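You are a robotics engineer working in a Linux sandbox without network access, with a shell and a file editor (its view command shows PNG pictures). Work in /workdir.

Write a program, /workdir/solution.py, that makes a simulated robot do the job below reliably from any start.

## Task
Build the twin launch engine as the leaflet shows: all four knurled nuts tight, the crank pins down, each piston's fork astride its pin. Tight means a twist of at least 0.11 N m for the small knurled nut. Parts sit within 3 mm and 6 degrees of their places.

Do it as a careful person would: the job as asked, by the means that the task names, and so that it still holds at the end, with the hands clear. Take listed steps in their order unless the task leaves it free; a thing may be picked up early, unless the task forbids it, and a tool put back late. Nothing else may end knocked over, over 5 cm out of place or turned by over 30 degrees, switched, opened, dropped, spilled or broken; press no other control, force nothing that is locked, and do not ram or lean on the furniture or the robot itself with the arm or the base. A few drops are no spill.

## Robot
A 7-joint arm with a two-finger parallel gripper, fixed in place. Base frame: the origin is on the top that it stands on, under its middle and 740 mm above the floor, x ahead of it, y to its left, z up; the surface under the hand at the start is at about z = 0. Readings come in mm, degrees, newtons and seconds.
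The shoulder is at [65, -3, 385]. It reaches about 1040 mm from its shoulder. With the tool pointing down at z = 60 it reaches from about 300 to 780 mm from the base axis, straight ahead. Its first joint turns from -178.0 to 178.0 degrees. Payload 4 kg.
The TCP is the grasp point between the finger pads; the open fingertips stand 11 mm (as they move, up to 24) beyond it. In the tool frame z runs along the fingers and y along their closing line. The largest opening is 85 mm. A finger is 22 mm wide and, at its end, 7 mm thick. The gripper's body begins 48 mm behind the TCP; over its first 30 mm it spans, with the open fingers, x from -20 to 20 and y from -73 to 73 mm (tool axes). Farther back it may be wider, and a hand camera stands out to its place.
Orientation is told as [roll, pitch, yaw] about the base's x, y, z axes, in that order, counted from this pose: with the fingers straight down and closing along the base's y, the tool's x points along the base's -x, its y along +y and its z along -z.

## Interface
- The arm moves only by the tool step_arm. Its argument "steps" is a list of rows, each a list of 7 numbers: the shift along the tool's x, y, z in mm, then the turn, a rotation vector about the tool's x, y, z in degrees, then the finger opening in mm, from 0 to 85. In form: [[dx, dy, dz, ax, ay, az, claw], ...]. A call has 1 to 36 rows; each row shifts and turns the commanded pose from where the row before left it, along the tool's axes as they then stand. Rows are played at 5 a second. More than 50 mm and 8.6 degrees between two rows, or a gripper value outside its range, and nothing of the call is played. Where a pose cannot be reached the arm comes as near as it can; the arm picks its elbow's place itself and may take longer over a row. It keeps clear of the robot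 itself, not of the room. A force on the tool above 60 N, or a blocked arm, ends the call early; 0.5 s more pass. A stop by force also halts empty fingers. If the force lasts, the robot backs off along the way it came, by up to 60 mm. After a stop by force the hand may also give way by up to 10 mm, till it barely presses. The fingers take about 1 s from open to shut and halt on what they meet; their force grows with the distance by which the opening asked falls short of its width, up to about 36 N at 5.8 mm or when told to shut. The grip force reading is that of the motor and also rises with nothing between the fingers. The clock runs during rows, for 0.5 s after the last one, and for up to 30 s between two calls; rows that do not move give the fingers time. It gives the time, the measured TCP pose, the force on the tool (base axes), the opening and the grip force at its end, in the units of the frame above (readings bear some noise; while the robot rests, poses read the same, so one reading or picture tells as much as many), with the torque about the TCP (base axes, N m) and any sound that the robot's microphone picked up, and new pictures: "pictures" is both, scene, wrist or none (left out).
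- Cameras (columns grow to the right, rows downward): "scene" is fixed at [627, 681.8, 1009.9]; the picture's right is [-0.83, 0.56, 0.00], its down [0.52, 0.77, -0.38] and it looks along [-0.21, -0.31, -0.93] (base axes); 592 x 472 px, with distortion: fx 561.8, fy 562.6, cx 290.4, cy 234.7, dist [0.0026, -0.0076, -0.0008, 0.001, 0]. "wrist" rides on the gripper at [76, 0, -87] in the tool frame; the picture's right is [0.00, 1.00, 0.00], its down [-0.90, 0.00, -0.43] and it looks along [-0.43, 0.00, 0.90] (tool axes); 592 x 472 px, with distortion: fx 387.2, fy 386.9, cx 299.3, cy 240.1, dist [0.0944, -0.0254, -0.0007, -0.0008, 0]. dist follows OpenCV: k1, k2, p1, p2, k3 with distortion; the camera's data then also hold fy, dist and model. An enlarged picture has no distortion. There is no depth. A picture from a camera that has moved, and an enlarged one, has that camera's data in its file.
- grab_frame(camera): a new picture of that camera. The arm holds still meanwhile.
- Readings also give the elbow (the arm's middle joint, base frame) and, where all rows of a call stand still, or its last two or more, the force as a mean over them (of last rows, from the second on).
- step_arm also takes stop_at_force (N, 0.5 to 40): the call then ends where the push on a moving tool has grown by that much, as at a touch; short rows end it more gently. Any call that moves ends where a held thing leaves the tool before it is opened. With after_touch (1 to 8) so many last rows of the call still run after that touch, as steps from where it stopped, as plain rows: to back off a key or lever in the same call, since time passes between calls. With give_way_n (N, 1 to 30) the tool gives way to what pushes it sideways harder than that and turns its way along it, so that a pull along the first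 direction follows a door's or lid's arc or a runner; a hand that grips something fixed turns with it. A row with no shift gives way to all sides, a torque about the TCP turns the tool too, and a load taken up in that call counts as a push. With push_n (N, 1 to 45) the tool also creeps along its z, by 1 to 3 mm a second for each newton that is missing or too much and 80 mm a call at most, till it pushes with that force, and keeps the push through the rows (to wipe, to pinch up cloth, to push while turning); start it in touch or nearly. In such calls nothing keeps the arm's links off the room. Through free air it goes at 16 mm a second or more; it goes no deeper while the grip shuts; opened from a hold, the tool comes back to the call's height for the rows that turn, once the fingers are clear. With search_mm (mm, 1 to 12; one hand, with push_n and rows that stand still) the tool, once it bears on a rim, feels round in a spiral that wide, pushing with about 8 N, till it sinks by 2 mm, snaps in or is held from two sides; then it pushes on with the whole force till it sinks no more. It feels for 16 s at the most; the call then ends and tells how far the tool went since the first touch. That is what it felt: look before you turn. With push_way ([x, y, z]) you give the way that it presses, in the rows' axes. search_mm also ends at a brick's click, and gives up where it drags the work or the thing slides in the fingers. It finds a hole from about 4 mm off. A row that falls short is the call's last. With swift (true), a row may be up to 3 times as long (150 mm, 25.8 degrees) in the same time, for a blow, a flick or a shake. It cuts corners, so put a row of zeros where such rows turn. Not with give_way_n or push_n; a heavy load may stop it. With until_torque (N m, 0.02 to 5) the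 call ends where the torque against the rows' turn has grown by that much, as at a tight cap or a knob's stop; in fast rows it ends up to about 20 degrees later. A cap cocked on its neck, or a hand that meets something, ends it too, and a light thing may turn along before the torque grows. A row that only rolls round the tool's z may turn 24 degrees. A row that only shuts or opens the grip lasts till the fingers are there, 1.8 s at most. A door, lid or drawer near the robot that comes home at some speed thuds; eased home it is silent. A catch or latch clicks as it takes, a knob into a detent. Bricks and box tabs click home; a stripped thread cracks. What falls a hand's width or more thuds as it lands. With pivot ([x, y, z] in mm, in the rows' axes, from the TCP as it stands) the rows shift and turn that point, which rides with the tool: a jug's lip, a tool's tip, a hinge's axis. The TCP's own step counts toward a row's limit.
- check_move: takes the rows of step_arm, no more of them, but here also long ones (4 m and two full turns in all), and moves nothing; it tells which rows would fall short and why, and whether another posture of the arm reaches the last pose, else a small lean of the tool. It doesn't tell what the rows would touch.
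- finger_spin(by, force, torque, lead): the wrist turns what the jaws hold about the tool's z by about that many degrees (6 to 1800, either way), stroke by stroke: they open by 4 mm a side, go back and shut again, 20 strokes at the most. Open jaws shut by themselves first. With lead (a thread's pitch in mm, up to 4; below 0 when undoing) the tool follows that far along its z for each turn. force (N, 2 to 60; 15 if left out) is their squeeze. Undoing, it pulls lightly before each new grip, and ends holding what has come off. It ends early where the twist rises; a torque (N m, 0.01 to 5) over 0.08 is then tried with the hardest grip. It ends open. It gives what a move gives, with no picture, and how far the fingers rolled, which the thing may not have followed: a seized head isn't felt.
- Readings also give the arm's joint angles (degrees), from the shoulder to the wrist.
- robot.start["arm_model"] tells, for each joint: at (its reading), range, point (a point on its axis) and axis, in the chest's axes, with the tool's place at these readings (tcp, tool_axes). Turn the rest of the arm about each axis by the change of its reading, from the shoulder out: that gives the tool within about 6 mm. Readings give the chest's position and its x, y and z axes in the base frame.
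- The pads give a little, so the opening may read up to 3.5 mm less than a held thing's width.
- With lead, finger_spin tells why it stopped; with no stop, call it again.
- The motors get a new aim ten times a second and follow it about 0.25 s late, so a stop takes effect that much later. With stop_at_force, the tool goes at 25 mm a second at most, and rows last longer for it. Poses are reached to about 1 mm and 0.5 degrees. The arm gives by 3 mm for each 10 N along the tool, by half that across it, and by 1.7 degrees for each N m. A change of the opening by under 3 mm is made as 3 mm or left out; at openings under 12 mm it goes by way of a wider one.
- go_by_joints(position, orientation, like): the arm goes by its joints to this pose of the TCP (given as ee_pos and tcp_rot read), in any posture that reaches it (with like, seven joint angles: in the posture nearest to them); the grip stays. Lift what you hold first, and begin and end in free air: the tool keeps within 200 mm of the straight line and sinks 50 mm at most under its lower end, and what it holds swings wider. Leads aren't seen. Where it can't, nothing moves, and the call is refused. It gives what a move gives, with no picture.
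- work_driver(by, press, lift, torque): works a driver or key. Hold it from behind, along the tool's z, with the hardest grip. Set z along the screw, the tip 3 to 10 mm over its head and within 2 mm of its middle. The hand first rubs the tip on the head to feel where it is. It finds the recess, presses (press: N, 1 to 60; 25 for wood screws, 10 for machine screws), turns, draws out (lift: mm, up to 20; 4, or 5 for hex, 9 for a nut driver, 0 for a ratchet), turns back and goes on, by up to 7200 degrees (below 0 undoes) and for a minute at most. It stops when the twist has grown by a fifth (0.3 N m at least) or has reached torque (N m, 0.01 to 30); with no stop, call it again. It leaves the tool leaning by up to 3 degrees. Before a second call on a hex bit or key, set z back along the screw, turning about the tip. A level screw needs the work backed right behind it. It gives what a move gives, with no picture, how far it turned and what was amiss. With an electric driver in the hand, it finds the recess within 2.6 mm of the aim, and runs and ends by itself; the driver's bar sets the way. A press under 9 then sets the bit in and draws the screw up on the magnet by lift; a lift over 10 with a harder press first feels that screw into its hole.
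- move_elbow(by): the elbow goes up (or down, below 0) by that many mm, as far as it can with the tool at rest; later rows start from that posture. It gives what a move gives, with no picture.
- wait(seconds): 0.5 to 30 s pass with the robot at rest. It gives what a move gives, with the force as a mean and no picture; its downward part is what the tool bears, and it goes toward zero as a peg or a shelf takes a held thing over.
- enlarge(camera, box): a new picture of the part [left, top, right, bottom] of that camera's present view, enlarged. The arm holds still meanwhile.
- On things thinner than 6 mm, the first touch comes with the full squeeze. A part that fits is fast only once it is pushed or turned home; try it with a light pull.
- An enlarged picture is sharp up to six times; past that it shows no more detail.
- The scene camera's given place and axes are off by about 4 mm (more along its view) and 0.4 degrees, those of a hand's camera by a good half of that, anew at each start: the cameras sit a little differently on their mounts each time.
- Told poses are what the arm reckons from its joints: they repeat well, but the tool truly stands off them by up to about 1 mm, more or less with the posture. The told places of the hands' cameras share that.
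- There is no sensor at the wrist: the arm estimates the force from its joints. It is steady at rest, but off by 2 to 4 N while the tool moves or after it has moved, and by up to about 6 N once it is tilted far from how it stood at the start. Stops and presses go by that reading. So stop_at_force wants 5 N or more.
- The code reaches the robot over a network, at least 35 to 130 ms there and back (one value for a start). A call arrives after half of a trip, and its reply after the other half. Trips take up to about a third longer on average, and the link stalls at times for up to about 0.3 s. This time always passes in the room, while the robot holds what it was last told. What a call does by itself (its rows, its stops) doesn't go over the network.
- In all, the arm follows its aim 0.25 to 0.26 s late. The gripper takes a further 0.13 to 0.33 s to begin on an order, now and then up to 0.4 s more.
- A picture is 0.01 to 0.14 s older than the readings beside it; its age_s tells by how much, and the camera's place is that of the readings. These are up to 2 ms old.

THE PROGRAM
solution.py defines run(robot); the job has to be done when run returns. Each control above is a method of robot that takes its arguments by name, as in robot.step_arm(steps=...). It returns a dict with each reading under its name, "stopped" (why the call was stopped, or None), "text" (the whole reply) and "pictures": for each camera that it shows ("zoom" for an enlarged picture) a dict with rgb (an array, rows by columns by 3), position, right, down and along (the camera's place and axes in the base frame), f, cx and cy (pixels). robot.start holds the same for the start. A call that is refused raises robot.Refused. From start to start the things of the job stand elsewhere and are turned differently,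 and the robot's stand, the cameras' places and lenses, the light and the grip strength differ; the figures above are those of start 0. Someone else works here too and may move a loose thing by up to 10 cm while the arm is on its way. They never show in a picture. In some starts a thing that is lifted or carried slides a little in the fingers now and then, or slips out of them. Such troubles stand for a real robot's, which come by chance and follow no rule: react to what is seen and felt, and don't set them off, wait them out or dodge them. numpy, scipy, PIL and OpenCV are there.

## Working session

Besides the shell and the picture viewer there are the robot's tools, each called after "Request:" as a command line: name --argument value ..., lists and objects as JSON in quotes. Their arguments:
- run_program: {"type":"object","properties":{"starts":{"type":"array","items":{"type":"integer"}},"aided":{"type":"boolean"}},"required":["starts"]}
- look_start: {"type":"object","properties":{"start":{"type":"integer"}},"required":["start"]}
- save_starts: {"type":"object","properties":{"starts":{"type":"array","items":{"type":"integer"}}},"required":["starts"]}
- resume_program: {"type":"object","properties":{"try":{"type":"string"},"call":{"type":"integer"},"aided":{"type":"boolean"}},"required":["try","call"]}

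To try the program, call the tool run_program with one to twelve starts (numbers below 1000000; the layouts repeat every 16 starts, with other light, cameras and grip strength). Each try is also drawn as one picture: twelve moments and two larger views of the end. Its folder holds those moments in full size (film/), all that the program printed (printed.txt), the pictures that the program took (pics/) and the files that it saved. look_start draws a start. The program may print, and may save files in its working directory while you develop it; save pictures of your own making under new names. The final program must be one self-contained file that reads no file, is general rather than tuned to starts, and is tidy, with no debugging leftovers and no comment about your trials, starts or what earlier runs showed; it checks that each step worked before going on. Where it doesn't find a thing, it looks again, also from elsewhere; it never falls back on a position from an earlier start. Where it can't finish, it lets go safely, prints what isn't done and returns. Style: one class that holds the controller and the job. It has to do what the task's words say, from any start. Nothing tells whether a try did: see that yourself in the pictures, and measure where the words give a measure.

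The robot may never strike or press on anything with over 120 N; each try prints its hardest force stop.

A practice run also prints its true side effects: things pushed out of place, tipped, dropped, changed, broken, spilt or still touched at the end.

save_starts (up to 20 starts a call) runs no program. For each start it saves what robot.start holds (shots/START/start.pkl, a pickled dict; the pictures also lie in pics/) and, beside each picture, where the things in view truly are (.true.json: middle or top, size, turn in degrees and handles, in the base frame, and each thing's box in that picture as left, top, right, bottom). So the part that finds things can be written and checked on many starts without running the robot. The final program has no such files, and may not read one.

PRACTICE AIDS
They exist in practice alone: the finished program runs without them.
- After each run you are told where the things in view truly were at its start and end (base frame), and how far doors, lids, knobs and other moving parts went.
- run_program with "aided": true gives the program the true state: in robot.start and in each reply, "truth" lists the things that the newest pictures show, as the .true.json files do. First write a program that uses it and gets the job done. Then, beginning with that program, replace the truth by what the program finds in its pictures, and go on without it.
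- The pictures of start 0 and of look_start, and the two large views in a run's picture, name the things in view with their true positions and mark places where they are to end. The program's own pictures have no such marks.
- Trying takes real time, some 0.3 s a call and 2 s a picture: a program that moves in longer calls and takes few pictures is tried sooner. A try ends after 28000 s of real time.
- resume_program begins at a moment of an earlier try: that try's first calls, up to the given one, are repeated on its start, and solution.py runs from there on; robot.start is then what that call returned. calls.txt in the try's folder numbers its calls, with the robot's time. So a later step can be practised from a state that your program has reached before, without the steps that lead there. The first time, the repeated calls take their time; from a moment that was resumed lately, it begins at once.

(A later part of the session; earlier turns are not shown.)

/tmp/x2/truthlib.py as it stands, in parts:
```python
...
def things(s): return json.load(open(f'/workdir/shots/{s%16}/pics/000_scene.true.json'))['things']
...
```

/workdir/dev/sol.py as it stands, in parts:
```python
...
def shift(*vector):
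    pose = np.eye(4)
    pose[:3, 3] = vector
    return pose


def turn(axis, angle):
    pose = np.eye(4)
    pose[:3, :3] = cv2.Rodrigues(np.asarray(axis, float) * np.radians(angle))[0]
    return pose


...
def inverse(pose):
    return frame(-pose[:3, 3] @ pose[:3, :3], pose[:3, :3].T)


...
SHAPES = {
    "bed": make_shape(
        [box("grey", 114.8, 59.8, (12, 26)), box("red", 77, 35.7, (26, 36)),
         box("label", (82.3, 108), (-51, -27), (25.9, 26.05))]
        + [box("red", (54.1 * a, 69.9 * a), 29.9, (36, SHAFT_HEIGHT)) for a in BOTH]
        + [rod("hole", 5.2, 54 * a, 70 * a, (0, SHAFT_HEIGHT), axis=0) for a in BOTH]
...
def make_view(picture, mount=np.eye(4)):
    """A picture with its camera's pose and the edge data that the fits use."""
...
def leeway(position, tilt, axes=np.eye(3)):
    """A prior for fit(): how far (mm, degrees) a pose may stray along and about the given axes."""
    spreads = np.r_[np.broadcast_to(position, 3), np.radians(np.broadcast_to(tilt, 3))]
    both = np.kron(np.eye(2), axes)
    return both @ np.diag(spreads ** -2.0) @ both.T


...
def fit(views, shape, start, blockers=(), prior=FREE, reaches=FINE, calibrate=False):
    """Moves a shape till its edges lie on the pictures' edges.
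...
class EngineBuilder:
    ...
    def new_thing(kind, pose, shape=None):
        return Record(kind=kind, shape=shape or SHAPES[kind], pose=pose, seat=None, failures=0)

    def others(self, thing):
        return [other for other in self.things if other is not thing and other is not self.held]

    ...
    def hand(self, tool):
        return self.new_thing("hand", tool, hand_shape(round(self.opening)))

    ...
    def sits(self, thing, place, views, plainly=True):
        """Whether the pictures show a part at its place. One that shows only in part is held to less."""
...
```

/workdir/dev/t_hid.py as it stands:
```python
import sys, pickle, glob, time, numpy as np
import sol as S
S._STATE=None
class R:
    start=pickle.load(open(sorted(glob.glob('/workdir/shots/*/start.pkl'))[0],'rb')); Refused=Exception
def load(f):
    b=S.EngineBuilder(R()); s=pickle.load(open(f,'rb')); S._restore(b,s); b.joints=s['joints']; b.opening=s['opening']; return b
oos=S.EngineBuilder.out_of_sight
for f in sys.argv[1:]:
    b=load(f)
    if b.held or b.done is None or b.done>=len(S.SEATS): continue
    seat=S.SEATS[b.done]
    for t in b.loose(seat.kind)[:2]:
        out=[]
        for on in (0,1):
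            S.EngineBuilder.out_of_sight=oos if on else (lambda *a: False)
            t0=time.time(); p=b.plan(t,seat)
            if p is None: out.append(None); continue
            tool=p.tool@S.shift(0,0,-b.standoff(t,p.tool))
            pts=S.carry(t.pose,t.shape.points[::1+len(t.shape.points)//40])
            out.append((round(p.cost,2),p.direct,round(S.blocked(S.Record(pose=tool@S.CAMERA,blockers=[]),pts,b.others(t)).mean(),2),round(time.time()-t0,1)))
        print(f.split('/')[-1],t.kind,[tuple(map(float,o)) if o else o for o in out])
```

Request:
run_program --starts '[160,161,162,163,164,165,166,167,168,169,170,171]'

```text
start 160: the program ran to its end; ended at 2136 s after 1032 calls; force stops 0; side effects: none; picture: runs/073_start160/film.png
truly, at the start (base frame, mm): bright twin crank middle [479.0, 423.0, 21.0], turned 45.0 degrees; brass bearing keep middle [592.0, 268.0, 18.0], turned -103.0 degrees; brass bearing keep middle [601.0, 404.0, 18.0], turned -122.0 degrees; maroon disc wheel middle [261.0, 356.0, 48.0], turned 127.0 degrees; turned pillar middle [628.0, 363.0, 61.0], turned -180.0 degrees; turned pillar middle [628.0, 313.0, 61.0], turned -180.0 degrees; turned pillar middle [581.0, 363.0, 61.0], turned -180.0 degrees; turned pillar middle [581.0, 313.0, 61.0], turned -180.0 degrees; maroon cylinder platform middle [687.0, 213.0, 24.0], turned -180.0 degrees; lagged cylinder middle [170.0, 339.0, 38.0], turned -140.0 degrees; fork-ended piston middle [230.0, 220.0, 87.0], turned -180.0 degrees; brass gland head middle [184.0, 173.0, 23.0], turned 175.0 degrees; lagged cylinder middle [91.0, 264.0, 38.0], turned 24.0 degrees; fork-ended piston middle [140.0, 220.0, 87.0], turned 180.0 degrees; brass gland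 head middle [74.0, 443.0, 23.0], turned 71.0 degrees; small knurled nut middle [789.0, 394.0, 18.0], turned 6.0 degrees
truly, at the end (base frame, mm): bright twin crank middle [413.0, 270.0, 62.0], turned 180.0 degrees; brass bearing keep middle [488.0, 270.0, 72.0], turned 180.0 degrees; brass bearing keep middle [364.0, 270.0, 72.0], turned -180.0 degrees; maroon disc wheel middle [335.0, 270.0, 65.0], turned 0.0 degrees; turned pillar middle [382.0, 249.0, 85.0], turned -38.0 degrees; turned pillar middle [383.0, 291.0, 85.0], turned 166.0 degrees; turned pillar middle [469.0, 249.0, 85.0], turned 147.0 degrees; turned pillar middle [468.0, 291.0, 85.0], turned -143.0 degrees; maroon cylinder platform middle [426.0, 270.0, 129.0], turned 180.0 degrees; lagged cylinder middle [449.0, 270.0, 153.0], turned -175.0 degrees; fork-ended piston middle [449.0, 270.0, 123.0], turned 180.0 degrees; brass gland head middle [449.0, 270.0, 183.0], turned 166.0 degrees; lagged cylinder middle [401.0, 270.0, 153.0], turned -23.0 degrees; fork-ended piston middle [401.0, 270.0, 123.0], turned 180.0 degrees; brass gland head middle [401.0, 270.0, 183.0], turned 9.0 degrees; small knurled nut middle [364.0, 249.0, 84.0], turned 108.0 degrees
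Out of place at the last look: nothing

start 161: the program ran to its end; ended at 1888 s after 952 calls; force stops 0; side effects: none; picture: runs/073_start161/film.png
truly, at the start (base frame, mm): bright twin crank middle [560.0, 326.0, 30.0], turned 90.0 degrees; brass bearing keep middle [532.0, 8.0, 18.0], turned -175.0 degrees; brass bearing keep middle [495.0, 60.0, 18.0], turned 90.0 degrees; maroon disc wheel middle [606.0, 416.0, 48.0], turned -162.0 degrees; turned pillar middle [513.0, 122.0, 61.0], turned 90.0 degrees; turned pillar middle [463.0, 122.0, 61.0], turned 90.0 degrees; turned pillar middle [513.0, 169.0, 61.0], turned 90.0 degrees; turned pillar middle [463.0, 169.0, 61.0], turned 90.0 degrees; maroon cylinder platform middle [363.0, 63.0, 24.0], turned 90.0 degrees; lagged cylinder middle [555.0, 568.0, 38.0], turned 90.0 degrees; fork-ended piston middle [370.0, 520.0, 87.0], turned 90.0 degrees; brass gland head middle [450.0, 534.0, 23.0], turned 71.0 degrees; lagged cylinder middle [364.0, 658.0, 38.0], turned -149.0 degrees; fork-ended piston middle [370.0, 610.0, 87.0], turned 90.0 degrees; brass gland head middle [533.0, 707.0, 13.0], turned 56.0 degrees; small knurled nut middle [590.0, 208.0, 18.0], turned 87.0 degrees
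truly, at the end (base frame, mm): bright twin crank middle [420.0, 338.0, 62.0], turned 90.0 degrees; brass bearing keep middle [420.0, 388.0, 72.0], turned -90.0 degrees; brass bearing keep middle [419.0, 263.0, 72.0], turned 90.0 degrees; maroon disc wheel middle [420.0, 416.0, 65.0], turned -90.0 degrees; turned pillar middle [399.0, 368.0, 85.0], turned 117.0 degrees; turned pillar middle [441.0, 368.0, 85.0], turned 127.0 degrees; turned pillar middle [399.0, 282.0, 85.0], turned 128.0 degrees; turned pillar middle [441.0, 282.0, 85.0], turned 124.0 degrees; maroon cylinder platform middle [420.0, 325.0, 129.0], turned -90.0 degrees; lagged cylinder middle [419.0, 301.0, 153.0], turned -146.0 degrees; fork-ended piston middle [419.0, 301.0, 123.0], turned 90.0 degrees; brass gland head middle [419.0, 301.0, 183.0], turned -19.0 degrees; lagged cylinder middle [419.0, 349.0, 153.0], turned -24.0 degrees; fork-ended piston middle [419.0, 349.0, 123.0], turned 90.0 degrees; brass gland head middle [419.0, 349.0, 183.0], turned 76.0 degrees; small knurled nut middle [441.0, 263.0, 84.0], turned 22.0 degrees
Out of place at the last look: nothing

start 162: the program ran to its end; ended at 2116 s after 976 calls; force stops 0; side effects: none; picture: runs/073_start162/film.png
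truly, at the start (base frame, mm): bright twin crank middle [560.0, 326.0, 30.0], turned 90.0 degrees; brass bearing keep middle [428.0, 151.0, 18.0], turned -167.0 degrees; brass bearing keep middle [440.0, 70.0, 18.0], turned -24.0 degrees; maroon disc wheel middle [395.0, 563.0, 48.0], turned -109.0 degrees; turned pillar middle [513.0, 122.0, 61.0], turned 90.0 degrees; turned pillar middle [463.0, 122.0, 61.0], turned 90.0 degrees; turned pillar middle [513.0, 169.0, 61.0], turned 90.0 degrees; turned pillar middle [463.0, 169.0, 61.0], turned 90.0 degrees; maroon cylinder platform middle [363.0, 63.0, 24.0], turned 90.0 degrees; lagged cylinder middle [586.0, 556.0, 38.0], turned 0.0 degrees; fork-ended piston middle [370.0, 520.0, 87.0], turned 90.0 degrees; brass gland head middle [317.0, 480.0, 23.0], turned 39.0 degrees; lagged cylinder middle [516.0, 668.0, 38.0], turned -141.0 degrees; fork-ended piston middle [370.0, 610.0, 87.0], turned 90.0 degrees; brass gland head middle [438.0, 666.0, 23.0], turned -6.0 degrees; small knurled nut middle [332.0, -25.0, 18.0], turned -53.0 degrees
truly, at the end (base frame, mm): bright twin crank middle [420.0, 338.0, 62.0], turned 90.0 degrees; brass bearing keep middle [420.0, 263.0, 72.0], turned 90.0 degrees; brass bearing keep middle [420.0, 387.0, 72.0], turned 90.0 degrees; maroon disc wheel middle [419.0, 416.0, 65.0], turned -90.0 degrees; turned pillar middle [399.0, 368.0, 85.0], turned -180.0 degrees; turned pillar middle [441.0, 368.0, 85.0], turned 168.0 degrees; turned pillar middle [399.0, 282.0, 85.0], turned -166.0 degrees; turned pillar middle [440.0, 282.0, 85.0], turned 7.0 degrees; maroon cylinder platform middle [420.0, 325.0, 129.0], turned 90.0 degrees; lagged cylinder middle [420.0, 301.0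, 153.0], turned 139.0 degrees; fork-ended piston middle [420.0, 301.0, 123.0], turned 90.0 degrees; brass gland head middle [419.0, 301.0, 183.0], turned -75.0 degrees; lagged cylinder middle [420.0, 349.0, 153.0], turned -101.0 degrees; fork-ended piston middle [419.0, 349.0, 123.0], turned 90.0 degrees; brass gland head middle [419.0, 349.0, 183.0], turned 117.0 degrees; small knurled nut middle [441.0, 387.0, 84.0], turned -104.0 degrees
Setback: the keep is no longer where it was.
Out of place at the last look: nothing

start 163: the program ran to its end; ended at 2009 s after 1020 calls; force stops 0; side effects: none; picture: runs/073_start163/film.png
truly, at the start (base frame, mm): bright twin crank middle [590.0, 132.0, 30.0], turned 135.0 degrees; brass bearing keep middle [804.0, -145.0, 18.0], turned 113.0 degrees; brass bearing keep middle [745.0, -244.0, 16.0], turned -126.0 degrees; maroon disc wheel middle [456.0, 204.0, 48.0], turned -134.0 degrees; turned pillar middle [701.0, -46.0, 61.0], turned 135.0 degrees; turned pillar middle [665.0, -81.0, 61.0], turned 135.0 degrees; turned pillar middle [668.0, -13.0, 61.0], turned 135.0 degrees; turned pillar middle [632.0, -48.0, 61.0], turned 135.0 degrees; maroon cylinder platform middle [636.0, -194.0, 24.0], turned 135.0 degrees; lagged cylinder middle [359.0, -4.0, 38.0], turned -59.0 degrees; fork-ended piston middle [318.0, 134.0, 87.0], turned 135.0 degrees; brass gland head middle [495.0, 275.0, 23.0], turned 147.0 degrees; lagged cylinder middle [375.0, 342.0, 38.0], turned -83.0 degrees; fork-ended piston middle [255.0, 198.0, 87.0], turned 135.0 degrees; brass gland head middle [234.0, 289.0, 23.0], turned 112.0 degrees; small knurled nut middle [695.0, -269.0, 18.0], turned -180.0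 degrees
truly, at the end (base frame, mm): bright twin crank middle [482.0, 41.0, 62.0], turned 135.0 degrees; brass bearing keep middle [535.0, -12.0, 72.0], turned -45.0 degrees; brass bearing keep middle [448.0, 76.0, 72.0], turned -45.0 degrees; maroon disc wheel middle [427.0, 96.0, 65.0], turned 135.0 degrees; turned pillar middle [446.0, 48.0, 85.0], turned 165.0 degrees; turned pillar middle [476.0, 77.0, 85.0], turned -156.0 degrees; turned pillar middle [507.0, -13.0, 85.0], turned -177.0 degrees; turned pillar middle [536.0, 16.0, 85.0], turned 153.0 degrees; maroon cylinder platform middle [491.0, 32.0, 129.0], turned 135.0 degrees; lagged cylinder middle [508.0, 16.0, 153.0], turned -32.0 degrees; fork-ended piston middle [508.0, 16.0, 123.0], turned -45.0 degrees; brass gland head middle [508.0, 16.0, 183.0], turned 119.0 degrees; lagged cylinder middle [474.0, 50.0, 153.0], turned -113.0 degrees; fork-ended piston middle [474.0, 49.0, 123.0], turned 135.0 degrees; brass gland head middle [474.0, 50.0, 183.0], turned -93.0 degrees; small knurled nut middle [433.0, 61.0, 84.0], turned 152.0 degrees
Setback: the keep slipped out of the fingers.
Setback: the nut did not go home.
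Out of place at the last look: nothing

start 164: the program ran to its end; ended at 2206 s after 1050 calls; force stops 0; side effects: none; picture: runs/073_start164/film.png
truly, at the start (base frame, mm): bright twin crank middle [660.0, 61.0, 30.0], turned 135.0 degrees; brass bearing keep middle [883.0, -195.0, 18.0], turned -18.0 degrees; brass bearing keep middle [832.0, -324.0, 8.0], turned -41.0 degrees; maroon disc wheel middle [466.0, 131.0, 48.0], turned 147.0 degrees; turned pillar middle [771.0, -116.0, 61.0], turned 135.0 degrees; turned pillar middle [736.0, -152.0, 61.0], turned 135.0 degrees; turned pillar middle [738.0, -83.0, 61.0], turned 135.0 degrees; turned pillar middle [703.0, -119.0, 61.0], turned 135.0 degrees; maroon cylinder platform middle [707.0, -264.0, 24.0], turned 135.0 degrees; lagged cylinder middle [565.0, 216.0, 38.0], turned -135.0 degrees; fork-ended piston middle [389.0, 64.0, 87.0], turned 135.0 degrees; brass gland head middle [449.0, -85.0, 23.0], turned -55.0 degrees; lagged cylinder middle [406.0, 288.0, 38.0], turned -91.0 degrees; fork-ended piston middle [325.0, 127.0, 87.0], turned 135.0 degrees; brass gland head middle [288.0, 181.0, 23.0], turned 46.0 degrees; small knurled nut middle [760.0, -211.0, 18.0], turned 7.0 degrees
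truly, at the end (base frame, mm): bright twin crank middle [553.0, -29.0, 62.0], turned 135.0 degrees; brass bearing keep middle [606.0, -82.0, 72.0], turned -45.0 degrees; brass bearing keep middle [518.0, 5.0, 72.0], turned 135.0 degrees; maroon disc wheel middle [498.0, 26.0, 65.0], turned 135.0 degrees; turned pillar middle [517.0, -23.0, 85.0], turned 134.0 degrees; turned pillar middle [546.0, 7.0, 85.0], turned 123.0 degrees; turned pillar middle [578.0, -84.0, 85.0], turned 18.0 degrees; turned pillar middle [607.0, -54.0, 85.0], turned -173.0 degrees; maroon cylinder platform middle [562.0, -38.0, 129.0], turned 135.0 degrees; lagged cylinder middle [579.0, -55.0, 153.0], turned -155.0 degrees; fork-ended piston middle [579.0, -55.0, 123.0], turned 135.0 degrees; brass gland head middle [579.0, -55.0, 183.0], turned 21.0 degrees; lagged cylinder middle [545.0, -21.0, 153.0], turned 95.0 degrees; fork-ended piston middle [545.0, -21.0, 123.0], turned -45.0 degrees; brass gland head middle [545.0, -21.0, 183.0], turned 105.0 degrees; small knurled nut middle [591.0, -97.0, 84.0], turned -22.0 degrees
Out of place at the last look: nut

start 165: the program ran to its end; ended at 2243 s after 1047 calls; force stops 0; side effects: none; picture: runs/073_start165/film.png
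truly, at the start (base frame, mm): bright twin crank middle [374.0, 560.0, 30.0], turned -180.0 degrees; brass bearing keep middle [736.0, 507.0, 18.0], turned 171.0 degrees; brass bearing keep middle [532.0, 409.0, 18.0], turned -172.0 degrees; maroon disc wheel middle [207.0, 496.0, 48.0], turned -10.0 degrees; turned pillar middle [578.0, 513.0, 61.0], turned 180.0 degrees; turned pillar middle [578.0, 463.0, 61.0], turned 180.0 degrees; turned pillar middle [531.0, 513.0, 61.0], turned -180.0 degrees; turned pillar middle [531.0, 463.0, 61.0], turned 180.0 degrees; maroon cylinder platform middle [637.0, 363.0, 24.0], turned -180.0 degrees; lagged cylinder middle [182.0, 257.0, 19.0], turned 0.0 degrees; fork-ended piston middle [180.0, 370.0, 87.0], turned -180.0 degrees; brass gland head middle [253.0, 323.0, 23.0], turned 3.0 degrees; lagged cylinder middle [33.0, 417.0, 38.0], turned -115.0 degrees; fork-ended piston middle [90.0, 370.0, 87.0], turned -180.0 degrees; brass gland head middle [52.0, 622.0, 13.0], turned 175.0 degrees; small knurled nut middle [688.0, 622.0, 6.0], turned 103.0 degrees
truly, at the end (base frame, mm): bright twin crank middle [362.0, 420.0, 62.0], turned 180.0 degrees; brass bearing keep middle [313.0, 420.0, 72.0], turned 0.0 degrees; brass bearing keep middle [437.0, 420.0, 72.0], turned 180.0 degrees; maroon disc wheel middle [284.0, 420.0, 65.0], turned 0.0 degrees; turned pillar middle [332.0, 399.0, 85.0], turned 60.0 degrees; turned pillar middle [332.0, 441.0, 85.0], turned 162.0 degrees; turned pillar middle [418.0, 399.0, 85.0], turned 177.0 degrees; turned pillar middle [418.0, 441.0, 85.0], turned 57.0 degrees; maroon cylinder platform middle [375.0, 420.0, 129.0], turned -180.0 degrees; lagged cylinder middle [399.0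, 421.0, 153.0], turned 150.0 degrees; fork-ended piston middle [399.0, 421.0, 123.0], turned 0.0 degrees; brass gland head middle [399.0, 421.0, 183.0], turned -73.0 degrees; lagged cylinder middle [351.0, 420.0, 153.0], turned 167.0 degrees; fork-ended piston middle [351.0, 420.0, 123.0], turned 180.0 degrees; brass gland head middle [351.0, 420.0, 183.0], turned 107.0 degrees; small knurled nut middle [313.0, 441.0, 84.0], turned 137.0 degrees
Setback: the nut did not go home.
Out of place at the last look: nothing

start 166: the program ran to its end; ended at 2011 s after 996 calls; force stops 0; side effects: none; picture: runs/073_start166/film.png
truly, at the start (base frame, mm): bright twin crank middle [590.0, 61.0, 30.0], turned 135.0 degrees; brass bearing keep middle [782.0, -236.0, 18.0], turned -68.0 degrees; brass bearing keep middle [715.0, -329.0, 18.0], turned 96.0 degrees; maroon disc wheel middle [372.0, -70.0, 48.0], turned 171.0 degrees; turned pillar middle [701.0, -116.0, 61.0], turned 135.0 degrees; turned pillar middle [665.0, -152.0, 61.0], turned 135.0 degrees; turned pillar middle [668.0, -83.0, 61.0], turned 135.0 degrees; turned pillar middle [632.0, -119.0, 61.0], turned 135.0 degrees; maroon cylinder platform middle [637.0, -264.0, 24.0], turned 135.0 degrees; lagged cylinder middle [450.0, 226.0, 38.0], turned 148.0 degrees; fork-ended piston middle [318.0, 64.0, 87.0], turned 135.0 degrees; brass gland head middle [369.0, 126.0, 23.0], turned 82.0 degrees; lagged cylinder middle [262.0, 331.0, 18.0], turned 47.0 degrees; fork-ended piston middle [255.0, 127.0, 87.0], turned 135.0 degrees; small knurled nut middle [716.0, -247.0, 18.0], turned -64.0 degrees; small knurled nut middle [800.0, -80.0, 18.0], turned 138.0 degrees
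truly, at the end (base frame, mm): bright twin crank middle [482.0, -29.0, 62.0], turned 135.0 degrees; brass bearing keep middle [535.0, -82.0, 72.0], turned 136.0 degrees; brass bearing keep middle [447.0, 5.0, 72.0], turned -45.0 degrees; maroon disc wheel middle [426.0, 26.0, 65.0], turned 135.0 degrees; turned pillar middle [475.0, 7.0, 85.0], turned -144.0 degrees; turned pillar middle [507.0, -84.0, 85.0], turned -116.0 degrees; turned pillar middle [536.0, -54.0, 85.0], turned 49.0 degrees; maroon cylinder platform middle [491.0, -38.0, 129.0], turned 135.0 degrees; lagged cylinder middle [508.0, -55.0, 153.0], turned 120.0 degrees; fork-ended piston middle [508.0, -55.0, 123.0], turned 135.0 degrees; brass gland head middle [508.0, -55.0, 183.0], turned -98.0 degrees; lagged cylinder middle [474.0, -22.0, 153.0], turned -145.0 degrees; fork-ended piston middle [474.0, -22.0, 123.0], turned 136.0 degrees; brass gland head middle [474.0, -21.0, 183.0], turned 173.0 degrees; small knurled nut middle [462.0, 20.0, 84.0], turned -129.0 degrees; small knurled nut middle [432.0, -10.0, 84.0], turned -118.0 degrees
Setback: the cylinder is no longer where it was.
Out of place at the last look: nothing

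start 167: the program ran to its end; ended at 2001 s after 1004 calls; force stops 0; side effects: none; picture: runs/073_start167/film.png
truly, at the start (base frame, mm): bright twin crank middle [554.0, 96.0, 30.0], turned 135.0 degrees; brass bearing keep middle [763.0, -196.0, 18.0], turned 38.0 degrees; brass bearing keep middle [716.0, -124.0, 18.0], turned 172.0 degrees; maroon disc wheel middle [382.0, 217.0, 48.0], turned 57.0 degrees; turned pillar middle [665.0, -81.0, 61.0], turned 135.0 degrees; turned pillar middle [630.0, -117.0, 61.0], turned 135.0 degrees; turned pillar middle [632.0, -48.0, 61.0], turned 135.0 degrees; turned pillar middle [597.0, -83.0, 61.0], turned 135.0 degrees; maroon cylinder platform middle [601.0, -229.0, 24.0], turned 135.0 degrees; lagged cylinder middle [236.0, 76.0, 38.0], turned -148.0 degrees; fork-ended piston middle [283.0, 99.0, 87.0], turned 135.0 degrees; brass gland head middle [301.0, 152.0, 23.0], turned -21.0 degrees; lagged cylinder middle [303.0, 343.0, 38.0], turned -94.0 degrees; fork-ended piston middle [219.0, 163.0, 87.0], turned 135.0 degrees; brass gland head middle [231.0, 236.0, 23.0], turned 80.0 degrees; small knurled nut middle [739.0, -66.0, 18.0], turned 159.0 degrees
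truly, at the end (base frame, mm): bright twin crank middle [448.0, 6.0, 62.0], turned 135.0 degrees; brass bearing keep middle [413.0, 41.0, 72.0], turned 135.0 degrees; brass bearing keep middle [501.0, -47.0, 72.0], turned 135.0 degrees; maroon disc wheel middle [392.0, 61.0, 65.0], turned -45.0 degrees; turned pillar middle [411.0, 12.0, 85.0], turned 62.0 degrees; turned pillar middle [441.0, 42.0, 85.0], turned -163.0 degrees; turned pillar middle [472.0, -49.0, 85.0], turned -102.0 degrees; turned pillar middle [502.0, -19.0, 85.0], turned 171.0 degrees; maroon cylinder platform middle [457.0, -4.0, 129.0], turned 135.0 degrees; lagged cylinder middle [473.0, -20.0, 153.0], turned -161.0 degrees; fork-ended piston middle [473.0, -20.0, 123.0], turned 135.0 degrees; brass gland head middle [474.0, -20.0, 183.0], turned -148.0 degrees; lagged cylinder middle [439.0, 14.0, 153.0], turned -98.0 degrees; fork-ended piston middle [439.0, 14.0, 123.0], turned 135.0 degrees; brass gland head middle [439.0, 14.0, 183.0], turned 99.0 degrees; small knurled nut middle [515.0, -32.0, 84.0], turned -172.0 degrees
Setback: the nut is no longer where it was.
Setback: the nut did not go home.
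Out of place at the last look: nothing

start 168: the program ran to its end; ended at 1992 s after 1030 calls; force stops 0; side effects: none; picture: runs/073_start168/film.png
truly, at the start (base frame, mm): bright twin crank middle [559.0, -5.0, 21.0], turned 101.0 degrees; brass bearing keep middle [677.0, -281.0, 18.0], turned 18.0 degrees; brass bearing keep middle [755.0, -212.0, 18.0], turned 100.0 degrees; maroon disc wheel middle [388.0, -138.0, 48.0], turned 157.0 degrees; turned pillar middle [665.0, -152.0, 61.0], turned 135.0 degrees; turned pillar middle [630.0, -187.0, 61.0], turned 135.0 degrees; turned pillar middle [632.0, -119.0, 61.0], turned 135.0 degrees; turned pillar middle [597.0, -154.0, 61.0], turned 135.0 degrees; maroon cylinder platform middle [601.0, -300.0, 24.0], turned 135.0 degrees; lagged cylinder middle [244.0, -22.0, 38.0], turned -112.0 degrees; fork-ended piston middle [283.0, 28.0, 87.0], turned 135.0 degrees; brass gland head middle [339.0, 46.0, 23.0], turned 75.0 degrees; lagged cylinder middle [355.0, 202.0, 38.0], turned 20.0 degrees; fork-ended piston middle [219.0, 92.0, 87.0], turned 135.0 degrees; brass gland head middle [264.0, 273.0, 16.0], turned 39.0 degrees; small knurled nut middle [729.0, -87.0, 18.0], turned -28.0 degrees
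truly, at the end (base frame, mm): bright twin crank middle [447.0, -66.0, 62.0], turned 135.0 degrees; brass bearing keep middle [500.0, -118.0, 72.0], turned -45.0 degrees; brass bearing keep middle [413.0, -30.0, 72.0], turned -45.0 degrees; maroon disc wheel middle [392.0, -10.0, 65.0], turned 135.0 degrees; turned pillar middle [440.0, -29.0, 85.0], turned 160.0 degrees; turned pillar middle [472.0, -119.0, 85.0], turned 132.0 degrees; turned pillar middle [501.0, -90.0, 85.0], turned 143.0 degrees; maroon cylinder platform middle [456.0, -74.0, 129.0], turned 135.0 degrees; lagged cylinder middle [473.0, -90.0, 153.0], turned -75.0 degrees; fork-ended piston middle [473.0, -91.0, 123.0], turned 135.0 degrees; brass gland head middle [473.0, -90.0, 183.0], turned 89.0 degrees; lagged cylinder middle [439.0, -57.0, 153.0], turned -51.0 degrees; fork-ended piston middle [438.0, -57.0, 123.0], turned 135.0 degrees; brass gland head middle [439.0, -57.0, 183.0], turned -120.0 degrees; small knurled nut middle [485.0, -133.0, 84.0], turned -156.0 degrees; small knurled nut middle [427.0, -15.0, 84.0], turned -108.0 degrees
Out of place at the last look: nothing

start 169: the program ran to its end; ended at 2039 s after 987 calls; force stops 0; side effects: none; picture: runs/073_start169/film.png
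truly, at the start (base frame, mm): bright twin crank middle [485.0, -165.0, 30.0], turned 45.0 degrees; brass bearing keep middle [209.0, -350.0, 18.0], turned 45.0 degrees; brass bearing keep middle [191.0, -389.0, 18.0], turned -142.0 degrees; maroon disc wheel middle [558.0, 19.0, 48.0], turned 0.0 degrees; turned pillar middle [308.0, -276.0, 61.0], turned 45.0 degrees; turned pillar middle [272.0, -241.0, 61.0], turned 45.0 degrees; turned pillar middle [341.0, -243.0, 61.0], turned 45.0 degrees; turned pillar middle [305.0, -208.0, 61.0], turned 45.0 degrees; maroon cylinder platform middle [160.0, -212.0, 24.0], turned 45.0 degrees; lagged cylinder middle [470.0, -117.0, 38.0], turned 145.0 degrees; fork-ended piston middle [488.0, 106.0, 87.0], turned 45.0 degrees; brass gland head middle [714.0, -26.0, 15.0], turned 136.0 degrees; lagged cylinder middle [711.0, 201.0, 18.0], turned 135.0 degrees; fork-ended piston middle [552.0, 170.0, 87.0], turned 45.0 degrees; brass gland head middle [779.0, 41.0, 16.0], turned 25.0 degrees; small knurled nut middle [260.0, -433.0, 18.0], turned 31.0 degrees
truly, at the end (base frame, mm): bright twin crank middle [394.0, -58.0, 62.0], turned 45.0 degrees; brass bearing keep middle [341.0, -111.0, 72.0], turned 45.0 degrees; brass bearing keep middle [429.0, -23.0, 72.0], turned -135.0 degrees; maroon disc wheel middle [449.0, -3.0, 65.0], turned 45.0 degrees; turned pillar middle [401.0, -22.0, 85.0], turned 87.0 degrees; turned pillar middle [431.0, -51.0, 85.0], turned -29.0 degrees; turned pillar middle [340.0, -83.0, 85.0], turned 75.0 degrees; turned pillar middle [370.0, -112.0, 85.0], turned 67.0 degrees; maroon cylinder platform middle [385.0, -67.0, 129.0], turned -135.0 degrees; lagged cylinder middle [368.0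, -84.0, 153.0], turned 154.0 degrees; fork-ended piston middle [368.0, -84.0, 123.0], turned 45.0 degrees; brass gland head middle [368.0, -84.0, 183.0], turned -4.0 degrees; lagged cylinder middle [402.0, -50.0, 153.0], turned -7.0 degrees; fork-ended piston middle [402.0, -50.0, 123.0], turned 45.0 degrees; brass gland head middle [402.0, -50.0, 183.0], turned -138.0 degrees; small knurled nut middle [327.0, -96.0, 84.0], turned 90.0 degrees
Setback: the keep is no longer where it was.
Out of place at the last look: nothing

start 170: the program ran to its end; ended at 1981 s after 949 calls; force stops 0; side effects: none; picture: runs/073_start170/film.png
truly, at the start (base frame, mm): bright twin crank middle [590.0, 61.0, 30.0], turned 135.0 degrees; brass bearing keep middle [815.0, -101.0, 18.0], turned -140.0 degrees; brass bearing keep middle [815.0, -227.0, 18.0], turned -165.0 degrees; maroon disc wheel middle [422.0, 108.0, 48.0], turned -44.0 degrees; turned pillar middle [701.0, -116.0, 61.0], turned 135.0 degrees; turned pillar middle [665.0, -152.0, 61.0], turned 135.0 degrees; turned pillar middle [668.0, -83.0, 61.0], turned 135.0 degrees; turned pillar middle [632.0, -119.0, 61.0], turned 135.0 degrees; maroon cylinder platform middle [637.0, -264.0, 24.0], turned 135.0 degrees; lagged cylinder middle [351.0, 104.0, 38.0], turned 128.0 degrees; fork-ended piston middle [318.0, 64.0, 87.0], turned 135.0 degrees; brass gland head middle [326.0, -61.0, 15.0], turned -19.0 degrees; lagged cylinder middle [388.0, 313.0, 38.0], turned -10.0 degrees; fork-ended piston middle [255.0, 127.0, 87.0], turned 135.0 degrees; brass gland head middle [288.0, 301.0, 13.0], turned 150.0 degrees; small knurled nut middle [646.0, -178.0, 18.0], turned -146.0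 degrees
truly, at the end (base frame, mm): bright twin crank middle [483.0, -29.0, 62.0], turned 135.0 degrees; brass bearing keep middle [535.0, -82.0, 72.0], turned -45.0 degrees; brass bearing keep middle [448.0, 5.0, 72.0], turned -45.0 degrees; maroon disc wheel middle [427.0, 26.0, 65.0], turned -45.0 degrees; turned pillar middle [476.0, 7.0, 85.0], turned 165.0 degrees; turned pillar middle [507.0, -84.0, 85.0], turned 100.0 degrees; turned pillar middle [537.0, -54.0, 85.0], turned 165.0 degrees; maroon cylinder platform middle [492.0, -38.0, 129.0], turned 135.0 degrees; lagged cylinder middle [508.0, -55.0, 153.0], turned 114.0 degrees; fork-ended piston middle [509.0, -55.0, 123.0], turned 135.0 degrees; brass gland head middle [508.0, -55.0, 183.0], turned -50.0 degrees; lagged cylinder middle [475.0, -21.0, 153.0], turned -120.0 degrees; fork-ended piston middle [475.0, -21.0, 123.0], turned 136.0 degrees; brass gland head middle [474.0, -21.0, 183.0], turned 8.0 degrees; small knurled nut middle [550.0, -68.0, 84.0], turned 111.0 degrees; small knurled nut middle [463.0, 20.0, 84.0], turned 36.0 degrees
Setback: the cylinder is no longer where it was.
Out of place at the last look: nothing

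start 171: the program ran to its end; ended at 2255 s after 1129 calls; force stops 0; side effects: none; picture: runs/073_start171/film.png
truly, at the start (base frame, mm): bright twin crank middle [376.0, 349.0, 21.0], turned 179.0 degrees; brass bearing keep middle [803.0, 392.0, 15.0], turned -147.0 degrees; brass bearing keep middle [731.0, 302.0, 18.0], turned 105.0 degrees; maroon disc wheel middle [329.0, 408.0, 48.0], turned -93.0 degrees; turned pillar middle [628.0, 363.0, 61.0], turned -180.0 degrees; turned pillar middle [628.0, 313.0, 61.0], turned -180.0 degrees; turned pillar middle [581.0, 363.0, 61.0], turned -180.0 degrees; turned pillar middle [581.0, 313.0, 61.0], turned -180.0 degrees; maroon cylinder platform middle [687.0, 213.0, 24.0], turned -180.0 degrees; lagged cylinder middle [187.0, 257.0, 38.0], turned -82.0 degrees; fork-ended piston middle [230.0, 220.0, 87.0], turned -180.0 degrees; brass gland head middle [174.0, 396.0, 23.0], turned -138.0 degrees; lagged cylinder middle [66.0, 254.0, 38.0], turned -11.0 degrees; fork-ended piston middle [140.0, 220.0, 87.0], turned -180.0 degrees; brass gland head middle [139.0, 474.0, 13.0], turned 12.0 degrees; small knurled nut middle [740.0, 441.0, 18.0], turned 165.0 degrees
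truly, at the end (base frame, mm): bright twin crank middle [412.0, 270.0, 62.0], turned 180.0 degrees; brass bearing keep middle [363.0, 270.0, 72.0], turned -1.0 degrees; brass bearing keep middle [487.0, 270.0, 72.0], turned 180.0 degrees; maroon disc wheel middle [334.0, 270.0, 65.0], turned 0.0 degrees; turned pillar middle [382.0, 249.0, 85.0], turned 67.0 degrees; turned pillar middle [382.0, 291.0, 85.0], turned 112.0 degrees; turned pillar middle [468.0, 249.0, 85.0], turned 50.0 degrees; turned pillar middle [468.0, 291.0, 85.0], turned -133.0 degrees; maroon cylinder platform middle [425.0, 270.0, 129.0], turned -180.0 degrees; lagged cylinder middle [449.0, 270.0, 153.0], turned -125.0 degrees; fork-ended piston middle [448.0, 270.0, 123.0], turned 180.0 degrees; brass gland head middle [448.0, 270.0, 183.0], turned 38.0 degrees; lagged cylinder middle [401.0, 271.0, 153.0], turned -82.0 degrees; fork-ended piston middle [400.0, 270.0, 123.0], turned 180.0 degrees; brass gland head middle [401.0, 271.0, 183.0], turned -35.0 degrees; small knurled nut middle [363.0, 291.0, 84.0], turned 28.0 degrees
Setback: the keep slipped out of the fingers.
Out of place at the last look: nothing
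```

```bash
cd /workdir; python - <<'E'
from PIL import Image, ImageDraw
import glob,os
W=Image.new('RGB',(3*592,2*472))
def num(f): return int(os.path.basename(f).split('_')[0])
fs=sorted(glob.glob('/workdir/runs/073_start164/pics/*_zoom.png'),key=num)[-3:]+sorted(glob.glob('/workdir/runs/073_start166/pics/*_zoom.png'),key=num)[-3:]
for i,f in enumerate(fs):
    im=Image.open(f).resize((592,472)); ImageDraw.Draw(im).text((3,3),f[14:],fill=(255,0,0)); W.paste(im,(i%3*592,i//3*472))
W.save('/tmp/m.png')
E
ls runs/073_start164/film; ls runs/073_start164/pics | wc -l
```

```text
00_0s.png
01_60s.png
02_126s.png
03_210s.png
04_329s.png
05_463s.png
06_735s.png
07_1010s.png
08_1261s.png
09_1566s.png
10_1832s.png
11_2206s.png
550
```

View /tmp/m.png

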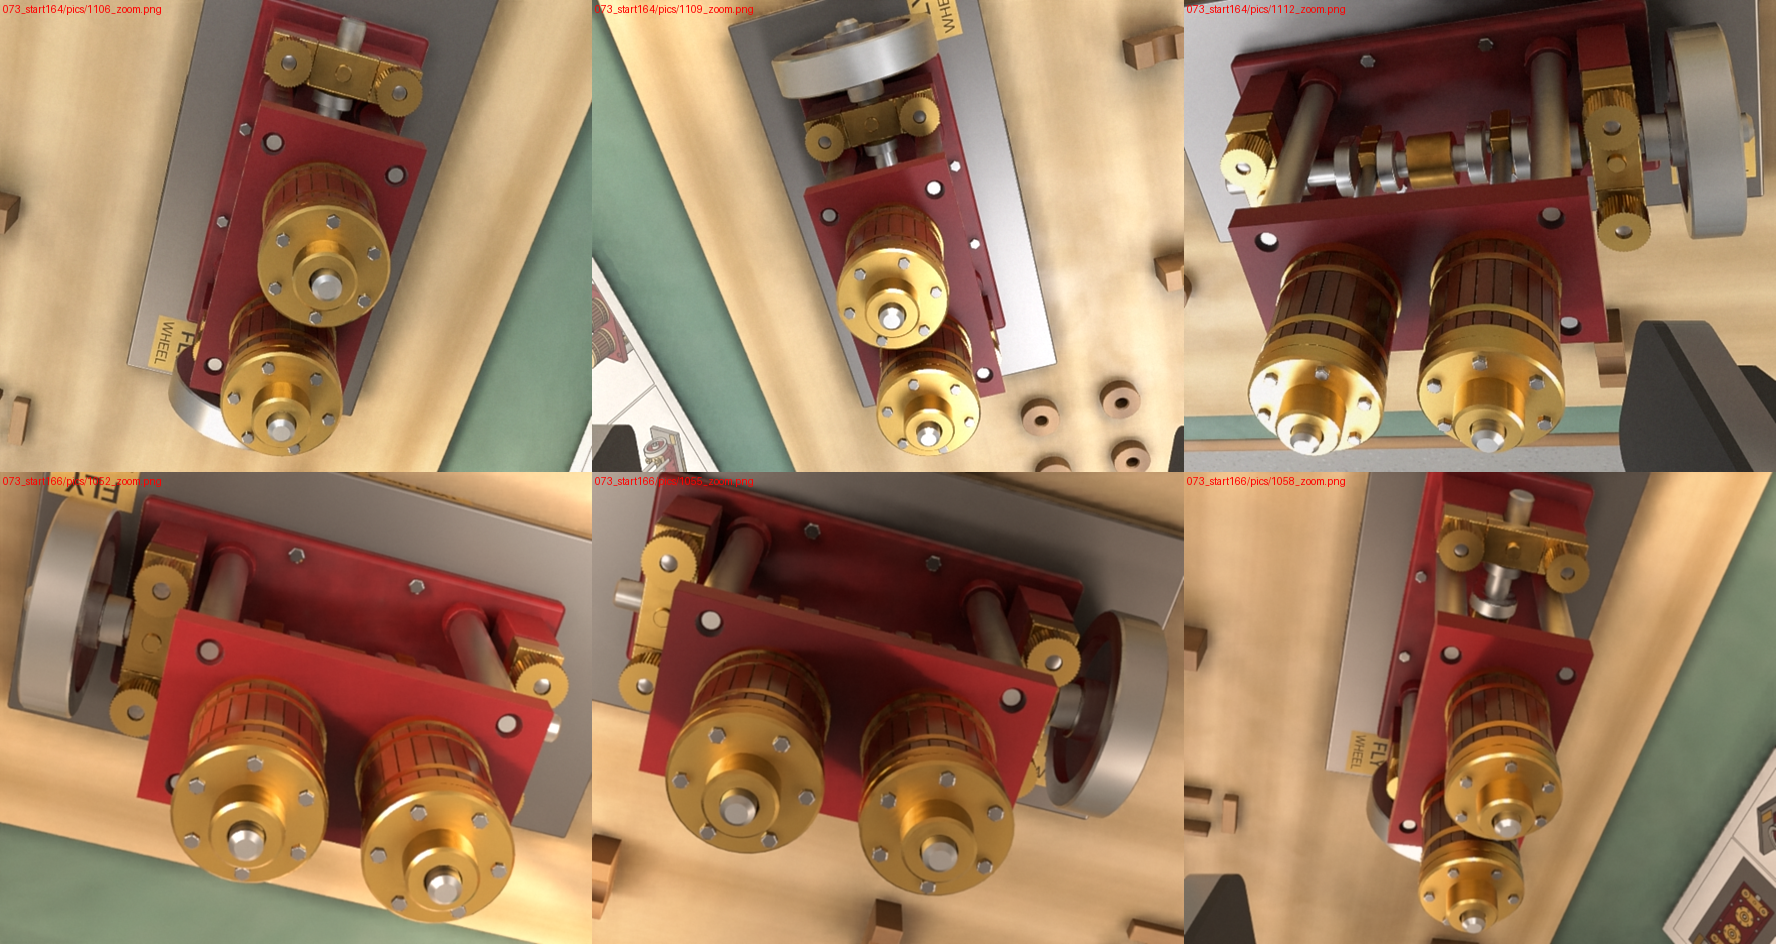

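View /workdir/runs/073_start164/film.png

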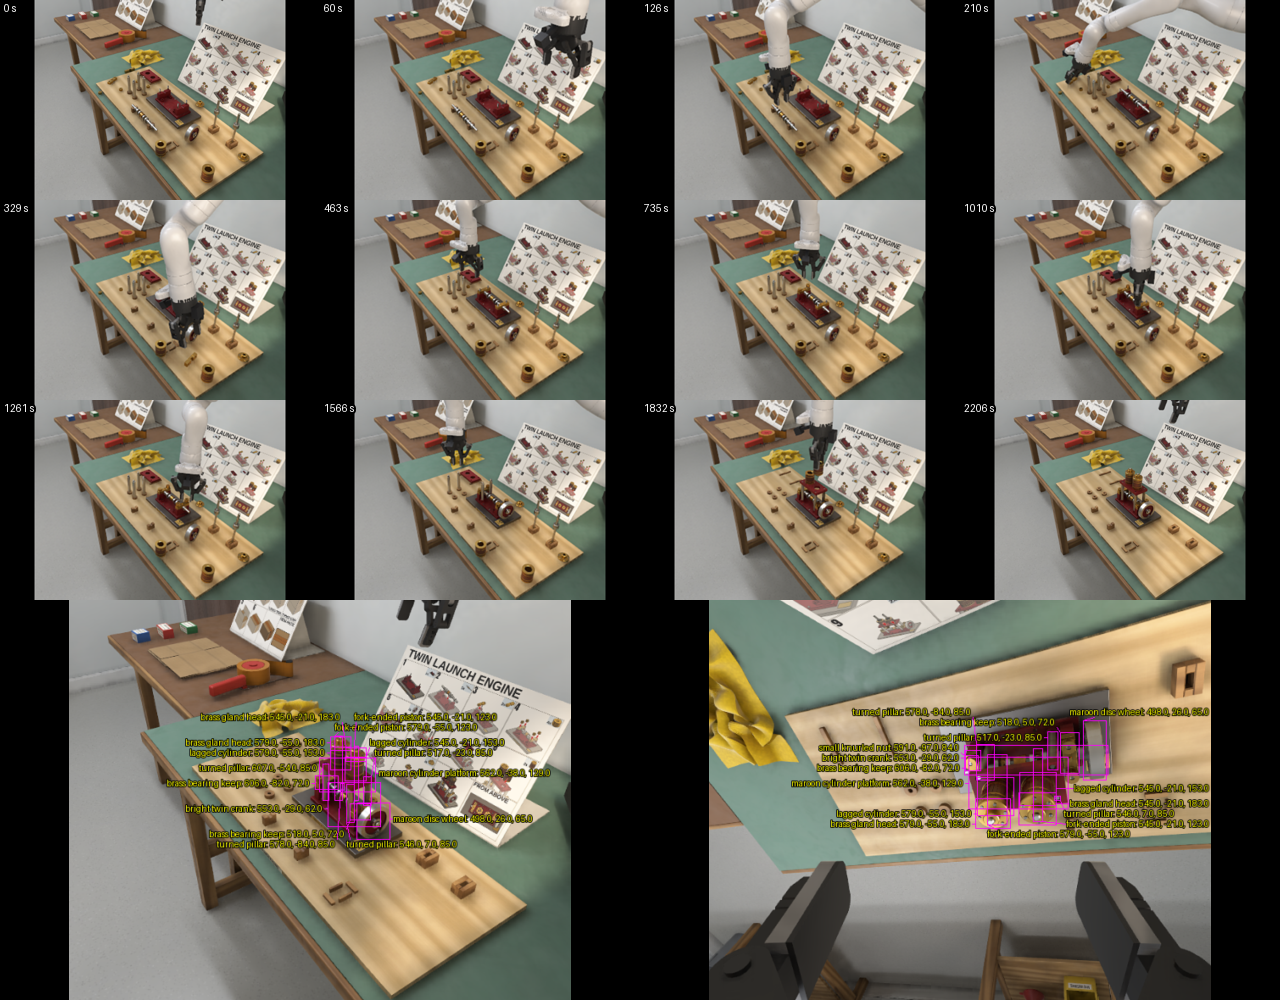

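```bash
cd /workdir; grep -ln "misplaced\|\.json" dev/*.py | head -20; cat runs/073_start164/pics/1106_zoom.json; grep -n "def make_view" -A16 src/30_sight.py; grep -n "^def fit" -A50 src/30_sight.py | head -90
```

```text
dev/ov.py
dev/r1.py
dev/sol.py
dev/t_cross.py
dev/t_lf.py
dev/t_wall.py
dev/truthlib.py
{"position": [663.8, -93.4, 412.5], "right": [-0.4995, -0.8663, 0.0017], "down": [-0.7799, 0.4505, 0.4345], "along": [-0.3772, 0.2157, -0.9007], "f": 868.5, "cx": 293.1, "cy": 320.5, "age_s": 0.025}4:def make_view(picture, mount=np.eye(4)):
5-    """A picture with its camera's pose and the edge data that the fits use."""
6-    left, _, right = np.linalg.svd(np.array([picture["right"], picture["down"], picture["along"]]).T)
7-    told = frame(picture["position"], left @ right)
8-    view = Record(rgb=picture["rgb"], told=told, pose=told @ mount, f=picture["f"], blockers=[],
9-                  centre=np.array([picture["cx"], picture["cy"]]), size=np.array(picture["rgb"].shape[1::-1]))
10-    smooth = cv2.GaussianBlur(np.sqrt(view.rgb.astype(np.float32) + 8), (0, 0), 0.9)
11-    gx, gy = cv2.Sobel(smooth, -1, 1, 0, scale=1 / 8), cv2.Sobel(smooth, -1, 0, 1, scale=1 / 8)
12-    view.tensor = np.dstack([(gx * gx - gy * gy).sum(2), 2 * (gx * gy).sum(2)])
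13-    view.noise = max(0.04, float(np.sqrt(np.median((gx * gx + gy * gy).sum(2)))))
14-    view.gaps = view.tints = None
15-    return view
16-
17-
18-def project(view, points):
19-    local = within(view.pose, points)
20-    return local[..., :2] / np.maximum(local[..., 2:], 1.0) * view.f + view.centre
145:def fit(views, shape, start, blockers=(), prior=FREE, reaches=FINE, calibrate=False):
146-    """Moves a shape till its edges lie on the pictures' edges.
147-
148-    Each of several views may be shifted a little, since the arm stands off its told poses.
149-    To calibrate, the hand camera's seat on its mount is fitted too.
150-    """
151-    common = 12 if calibrate else 6
152-    slack = [view_slack(view, start[:3, 3], calibrate) for view in views if len(views) > 1]
153-    prior = block_diag(prior, *[leeway(2, 0.23)] * calibrate, *slack)
154-    unknowns = np.zeros(len(prior))
155-    result = Record(score=0.0, extent=0.0)
156-    for reach in reaches:
157-        pose, rows, found = nudged(start, unknowns[:6]), [], []
158-        for number, view in enumerate(views):
159-            own = slice(common + 3 * number, common + 3 * number + 3)
160-            if calibrate:
161-                view.pose = view.told @ nudged(np.eye(4), unknowns[6:12])
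162-            points, ways, spacing = seen_edges(view, shape, shift(*unknowns[own]) @ pose if slack else pose,
163-                                               blockers, reach * (1 + calibrate))
164-            if len(points):
165-                found.append(find_edges(view, points, ways, spacing, reach))
166-                across = found[-1].across
167-                local = across @ view.pose[:3, :3]
168-                rows.append(np.zeros((len(points), len(unknowns))))
169-                rows[-1][:, :6] = np.c_[across, np.cross(points - pose[:3, 3], across)]
170-                if calibrate:
171-                    rows[-1][:, 6:12] = -np.c_[local, np.cross(within(view.pose, points), local)]
172-                if slack:
173-                    rows[-1][:, own] = across
174-        if rows:
175-            result = best_step(np.vstack(rows), found, prior, unknowns, reach)
176-            unknowns += result.step
177-    result.pose = nudged(start, unknowns[:6])
178-    result.mount = nudged(np.eye(4), unknowns[6:12]) if calibrate else None
179-    return result
180-
181-
182-def sweep(views, shape, poses, offsets, tolerance, budget=120):
183-    """Rough edge score of every pose at every offset from it: an array, poses by offsets."""
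184-    poses = np.asarray(poses)
185-    total, count = np.zeros((len(poses), len(offsets))), np.full((len(poses), 1), 0.3 * budget)
186-    every = max(1, (len(shape.edges) + len(shape.flanks)) // (2 * budget))
187-    middle = carry(poses[0], shape.middle)
188-    for view in views:
189-        gaps, scale = edge_gaps(view), pixels_per_mm(view, middle)
190-        worth = np.exp(-0.5 * (np.arange(256) / (4 * max(tolerance * scale, 1))) ** 2).astype(np.float32)
191-        moves = np.round(project(view, middle + offsets) - project(view, middle)).astype(int) @ (1, view.size[0])
192-        points, ways, shows = outline(shape, [within(p, view.pose[:3, 3]) for p in poses], every)
193-        points = points @ poses[:, :3, :3].transpose(0, 2, 1) + poses[:, None, :3, 3]
194-        pixels = project(view, points)
195-        along = project(view, points + ways @ poses[:, :3, :3].transpose(0, 2, 1)) - pixels
```

```bash
cd /workdir/dev; export OMP_NUM_THREADS=1 OPENBLAS_NUM_THREADS=1; cat > t_last.py <<'E'
import sys, glob, os, json, numpy as np, pickle
sys.argv, args = ['x'], sys.argv[1:]
exec(open('t_hid.py').read())
from PIL import Image
def num(f): return int(os.path.basename(f).split('_')[0])
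def view(f, mount=np.eye(4)):
    p = json.load(open(f[:-4] + '.json')); p['rgb'] = np.array(Image.open(f).convert('RGB')); return S.make_view(p, mount)
def engine(run, x, y, yaw):
    fs = sorted(glob.glob('/workdir/runs/%s/pics/*_zoom.png' % run), key=num)
    pose = S.shift(x, y, 0) @ S.turn(S.Z, yaw)
    cal = [view(f) for f in fs[1:7]]
    found = S.fit(cal, S.SHAPES['bed'], pose, (), S.leeway((4, 4, 0.3), (0.005, 0.005, 1.2)), (5, 4, 3, 2, 1, 0.4), True)
    b = load('../runs/070_start149/state_1270.pkl')
    b.kit = b.bed.pose = found.pose; b.things = [b.things[0], b.bed]
    for seat in S.SEATS:
        t = b.new_thing(seat.kind, b.bed.pose @ seat.pose); t.seat = seat; b.things.append(t)
    views = [view(f, found.mount) for f in fs[-3:]]
    for v in views:
        v.tool = v.told @ S.inverse(S.CAMERA); b.opening = 85; v.blockers = [b.hand(v.tool)]
    return b, views, found, fs
if args:
    b, views, found, fs = engine(args[0], *map(float, args[1:4]))
    print('kit', found.score, found.pose[:3, 3])
    S.log = lambda *a: print(*map(S._fmt, a))
    eng = S.fit(views, b.bed.shape, b.bed.pose, b.others(b.bed), S.leeway((2, 2, 0.005), 0.3), S.COARSE).pose
    for t in b.things:
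        if t.seat: print(t.kind, t.seat.pose[:3, 3], end=' '); print(b.sits(t, eng @ t.seat.pose, views, False))
E
python t_last.py 073_start164 562 -38 135 | cut -c1-170
```

```text
kit 0.4475570133317008 [ 5.62574364e+02 -3.84647459e+01 -3.27230170e-02]
crank [ 0.  0. 66.]   sits 0.48 0.85 [0.22 -1.09 0.17] 1.12 1.56 0.48 0.48 826.08
True
keep [-62.     0.    71.85]   sits 0.54 0.69 [-0.14 -0.82 0.08] 0.82 1.11 0.54 0.53 327.19
True
keep [62.    0.   71.85]   sits 0.45 0.97 [-0.57 -0.75 1.48] 1.76 1.32 0.45 0.45 566.90
True
nut [-62.  -21.   83.7]   sits 0.49 0.88 [-0.97 -0.36 -3.40] 3.55 1.82 0.49 0.48 112.31
False
nut [-62.   21.   83.7]   sits 0.53 0.69 [-0.17 -1.09 -0.20] 1.12 1.40 0.53 0.53 203.20
True
nut [ 62.  -21.   83.7]   sits 0.63 0.92 [-0.39 -0.87 1.22] 1.55 0.95 0.63 0.63 229.05
True
nut [62.  21.  83.7]   sits 0.57 1.00 [-0.32 -1.02 0.45] 1.16 0.51 0.57 0.57 206.36
True
wheel [90.8  0.  66. ]   sits 0.46 0.94 [-0.15 -0.80 0.32] 0.87 0.23 0.46 0.46 1216.35
True
pillar [-43.  -21.   84.8]   sits 0.49 0.56 [0.20 -0.75 0.79] 1.11 0.47 0.49 0.50 147.29
True
pillar [-43.   21.   84.8]   sits 0.57 0.77 [-0.34 -0.88 -0.16] 0.95 1.04 0.57 0.58 163.20
True
pillar [ 43.  -21.   84.8]   sits 0.46 0.67 [-0.26 -0.42 0.29] 0.58 0.57 0.46 0.48 152.87
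True
pillar [43.  21.  84.8]   sits 0.53 0.74 [-0.51 -0.94 -0.06] 1.07 0.89 0.53 0.51 174.27
True
platform [  0.    0.  129.3]   sits 0.60 0.95 [-0.52 -1.49 0.24] 1.60 0.83 0.60 0.60 1409.80
True
cylinder [-24.    0.  127.3]   sits 0.40 0.48 [-0.76 -1.38 -0.24] 1.95 0.82 0.40 0.44 1191.95
True
cylinder [ 24.    0.  127.3]   sits 0.38 0.48 [-0.38 -0.31 -0.79] 1.41 1.53 0.38 0.40 1286.27
True
piston [-24.   0.  48.]   sits 0.33 0.24 [0.91 -0.23 0.76] 1.72 5.05 0.33 0.33 232.80
True
piston [24.  0. 48.]   sits 0.33 0.23 [0.60 0.15 0.85] 1.51 3.62 0.33 0.34 259.18
True
head [-24.    0.  172.3]   sits 0.50 0.76 [-1.13 -2.18 0.13] 2.56 0.60 0.50 0.49 1140.20
True
head [ 24.    0.  172.3]   sits 0.49 0.89 [-1.25 -2.00 0.37] 2.58 1.04 0.49 0.47 1153.26
True
```

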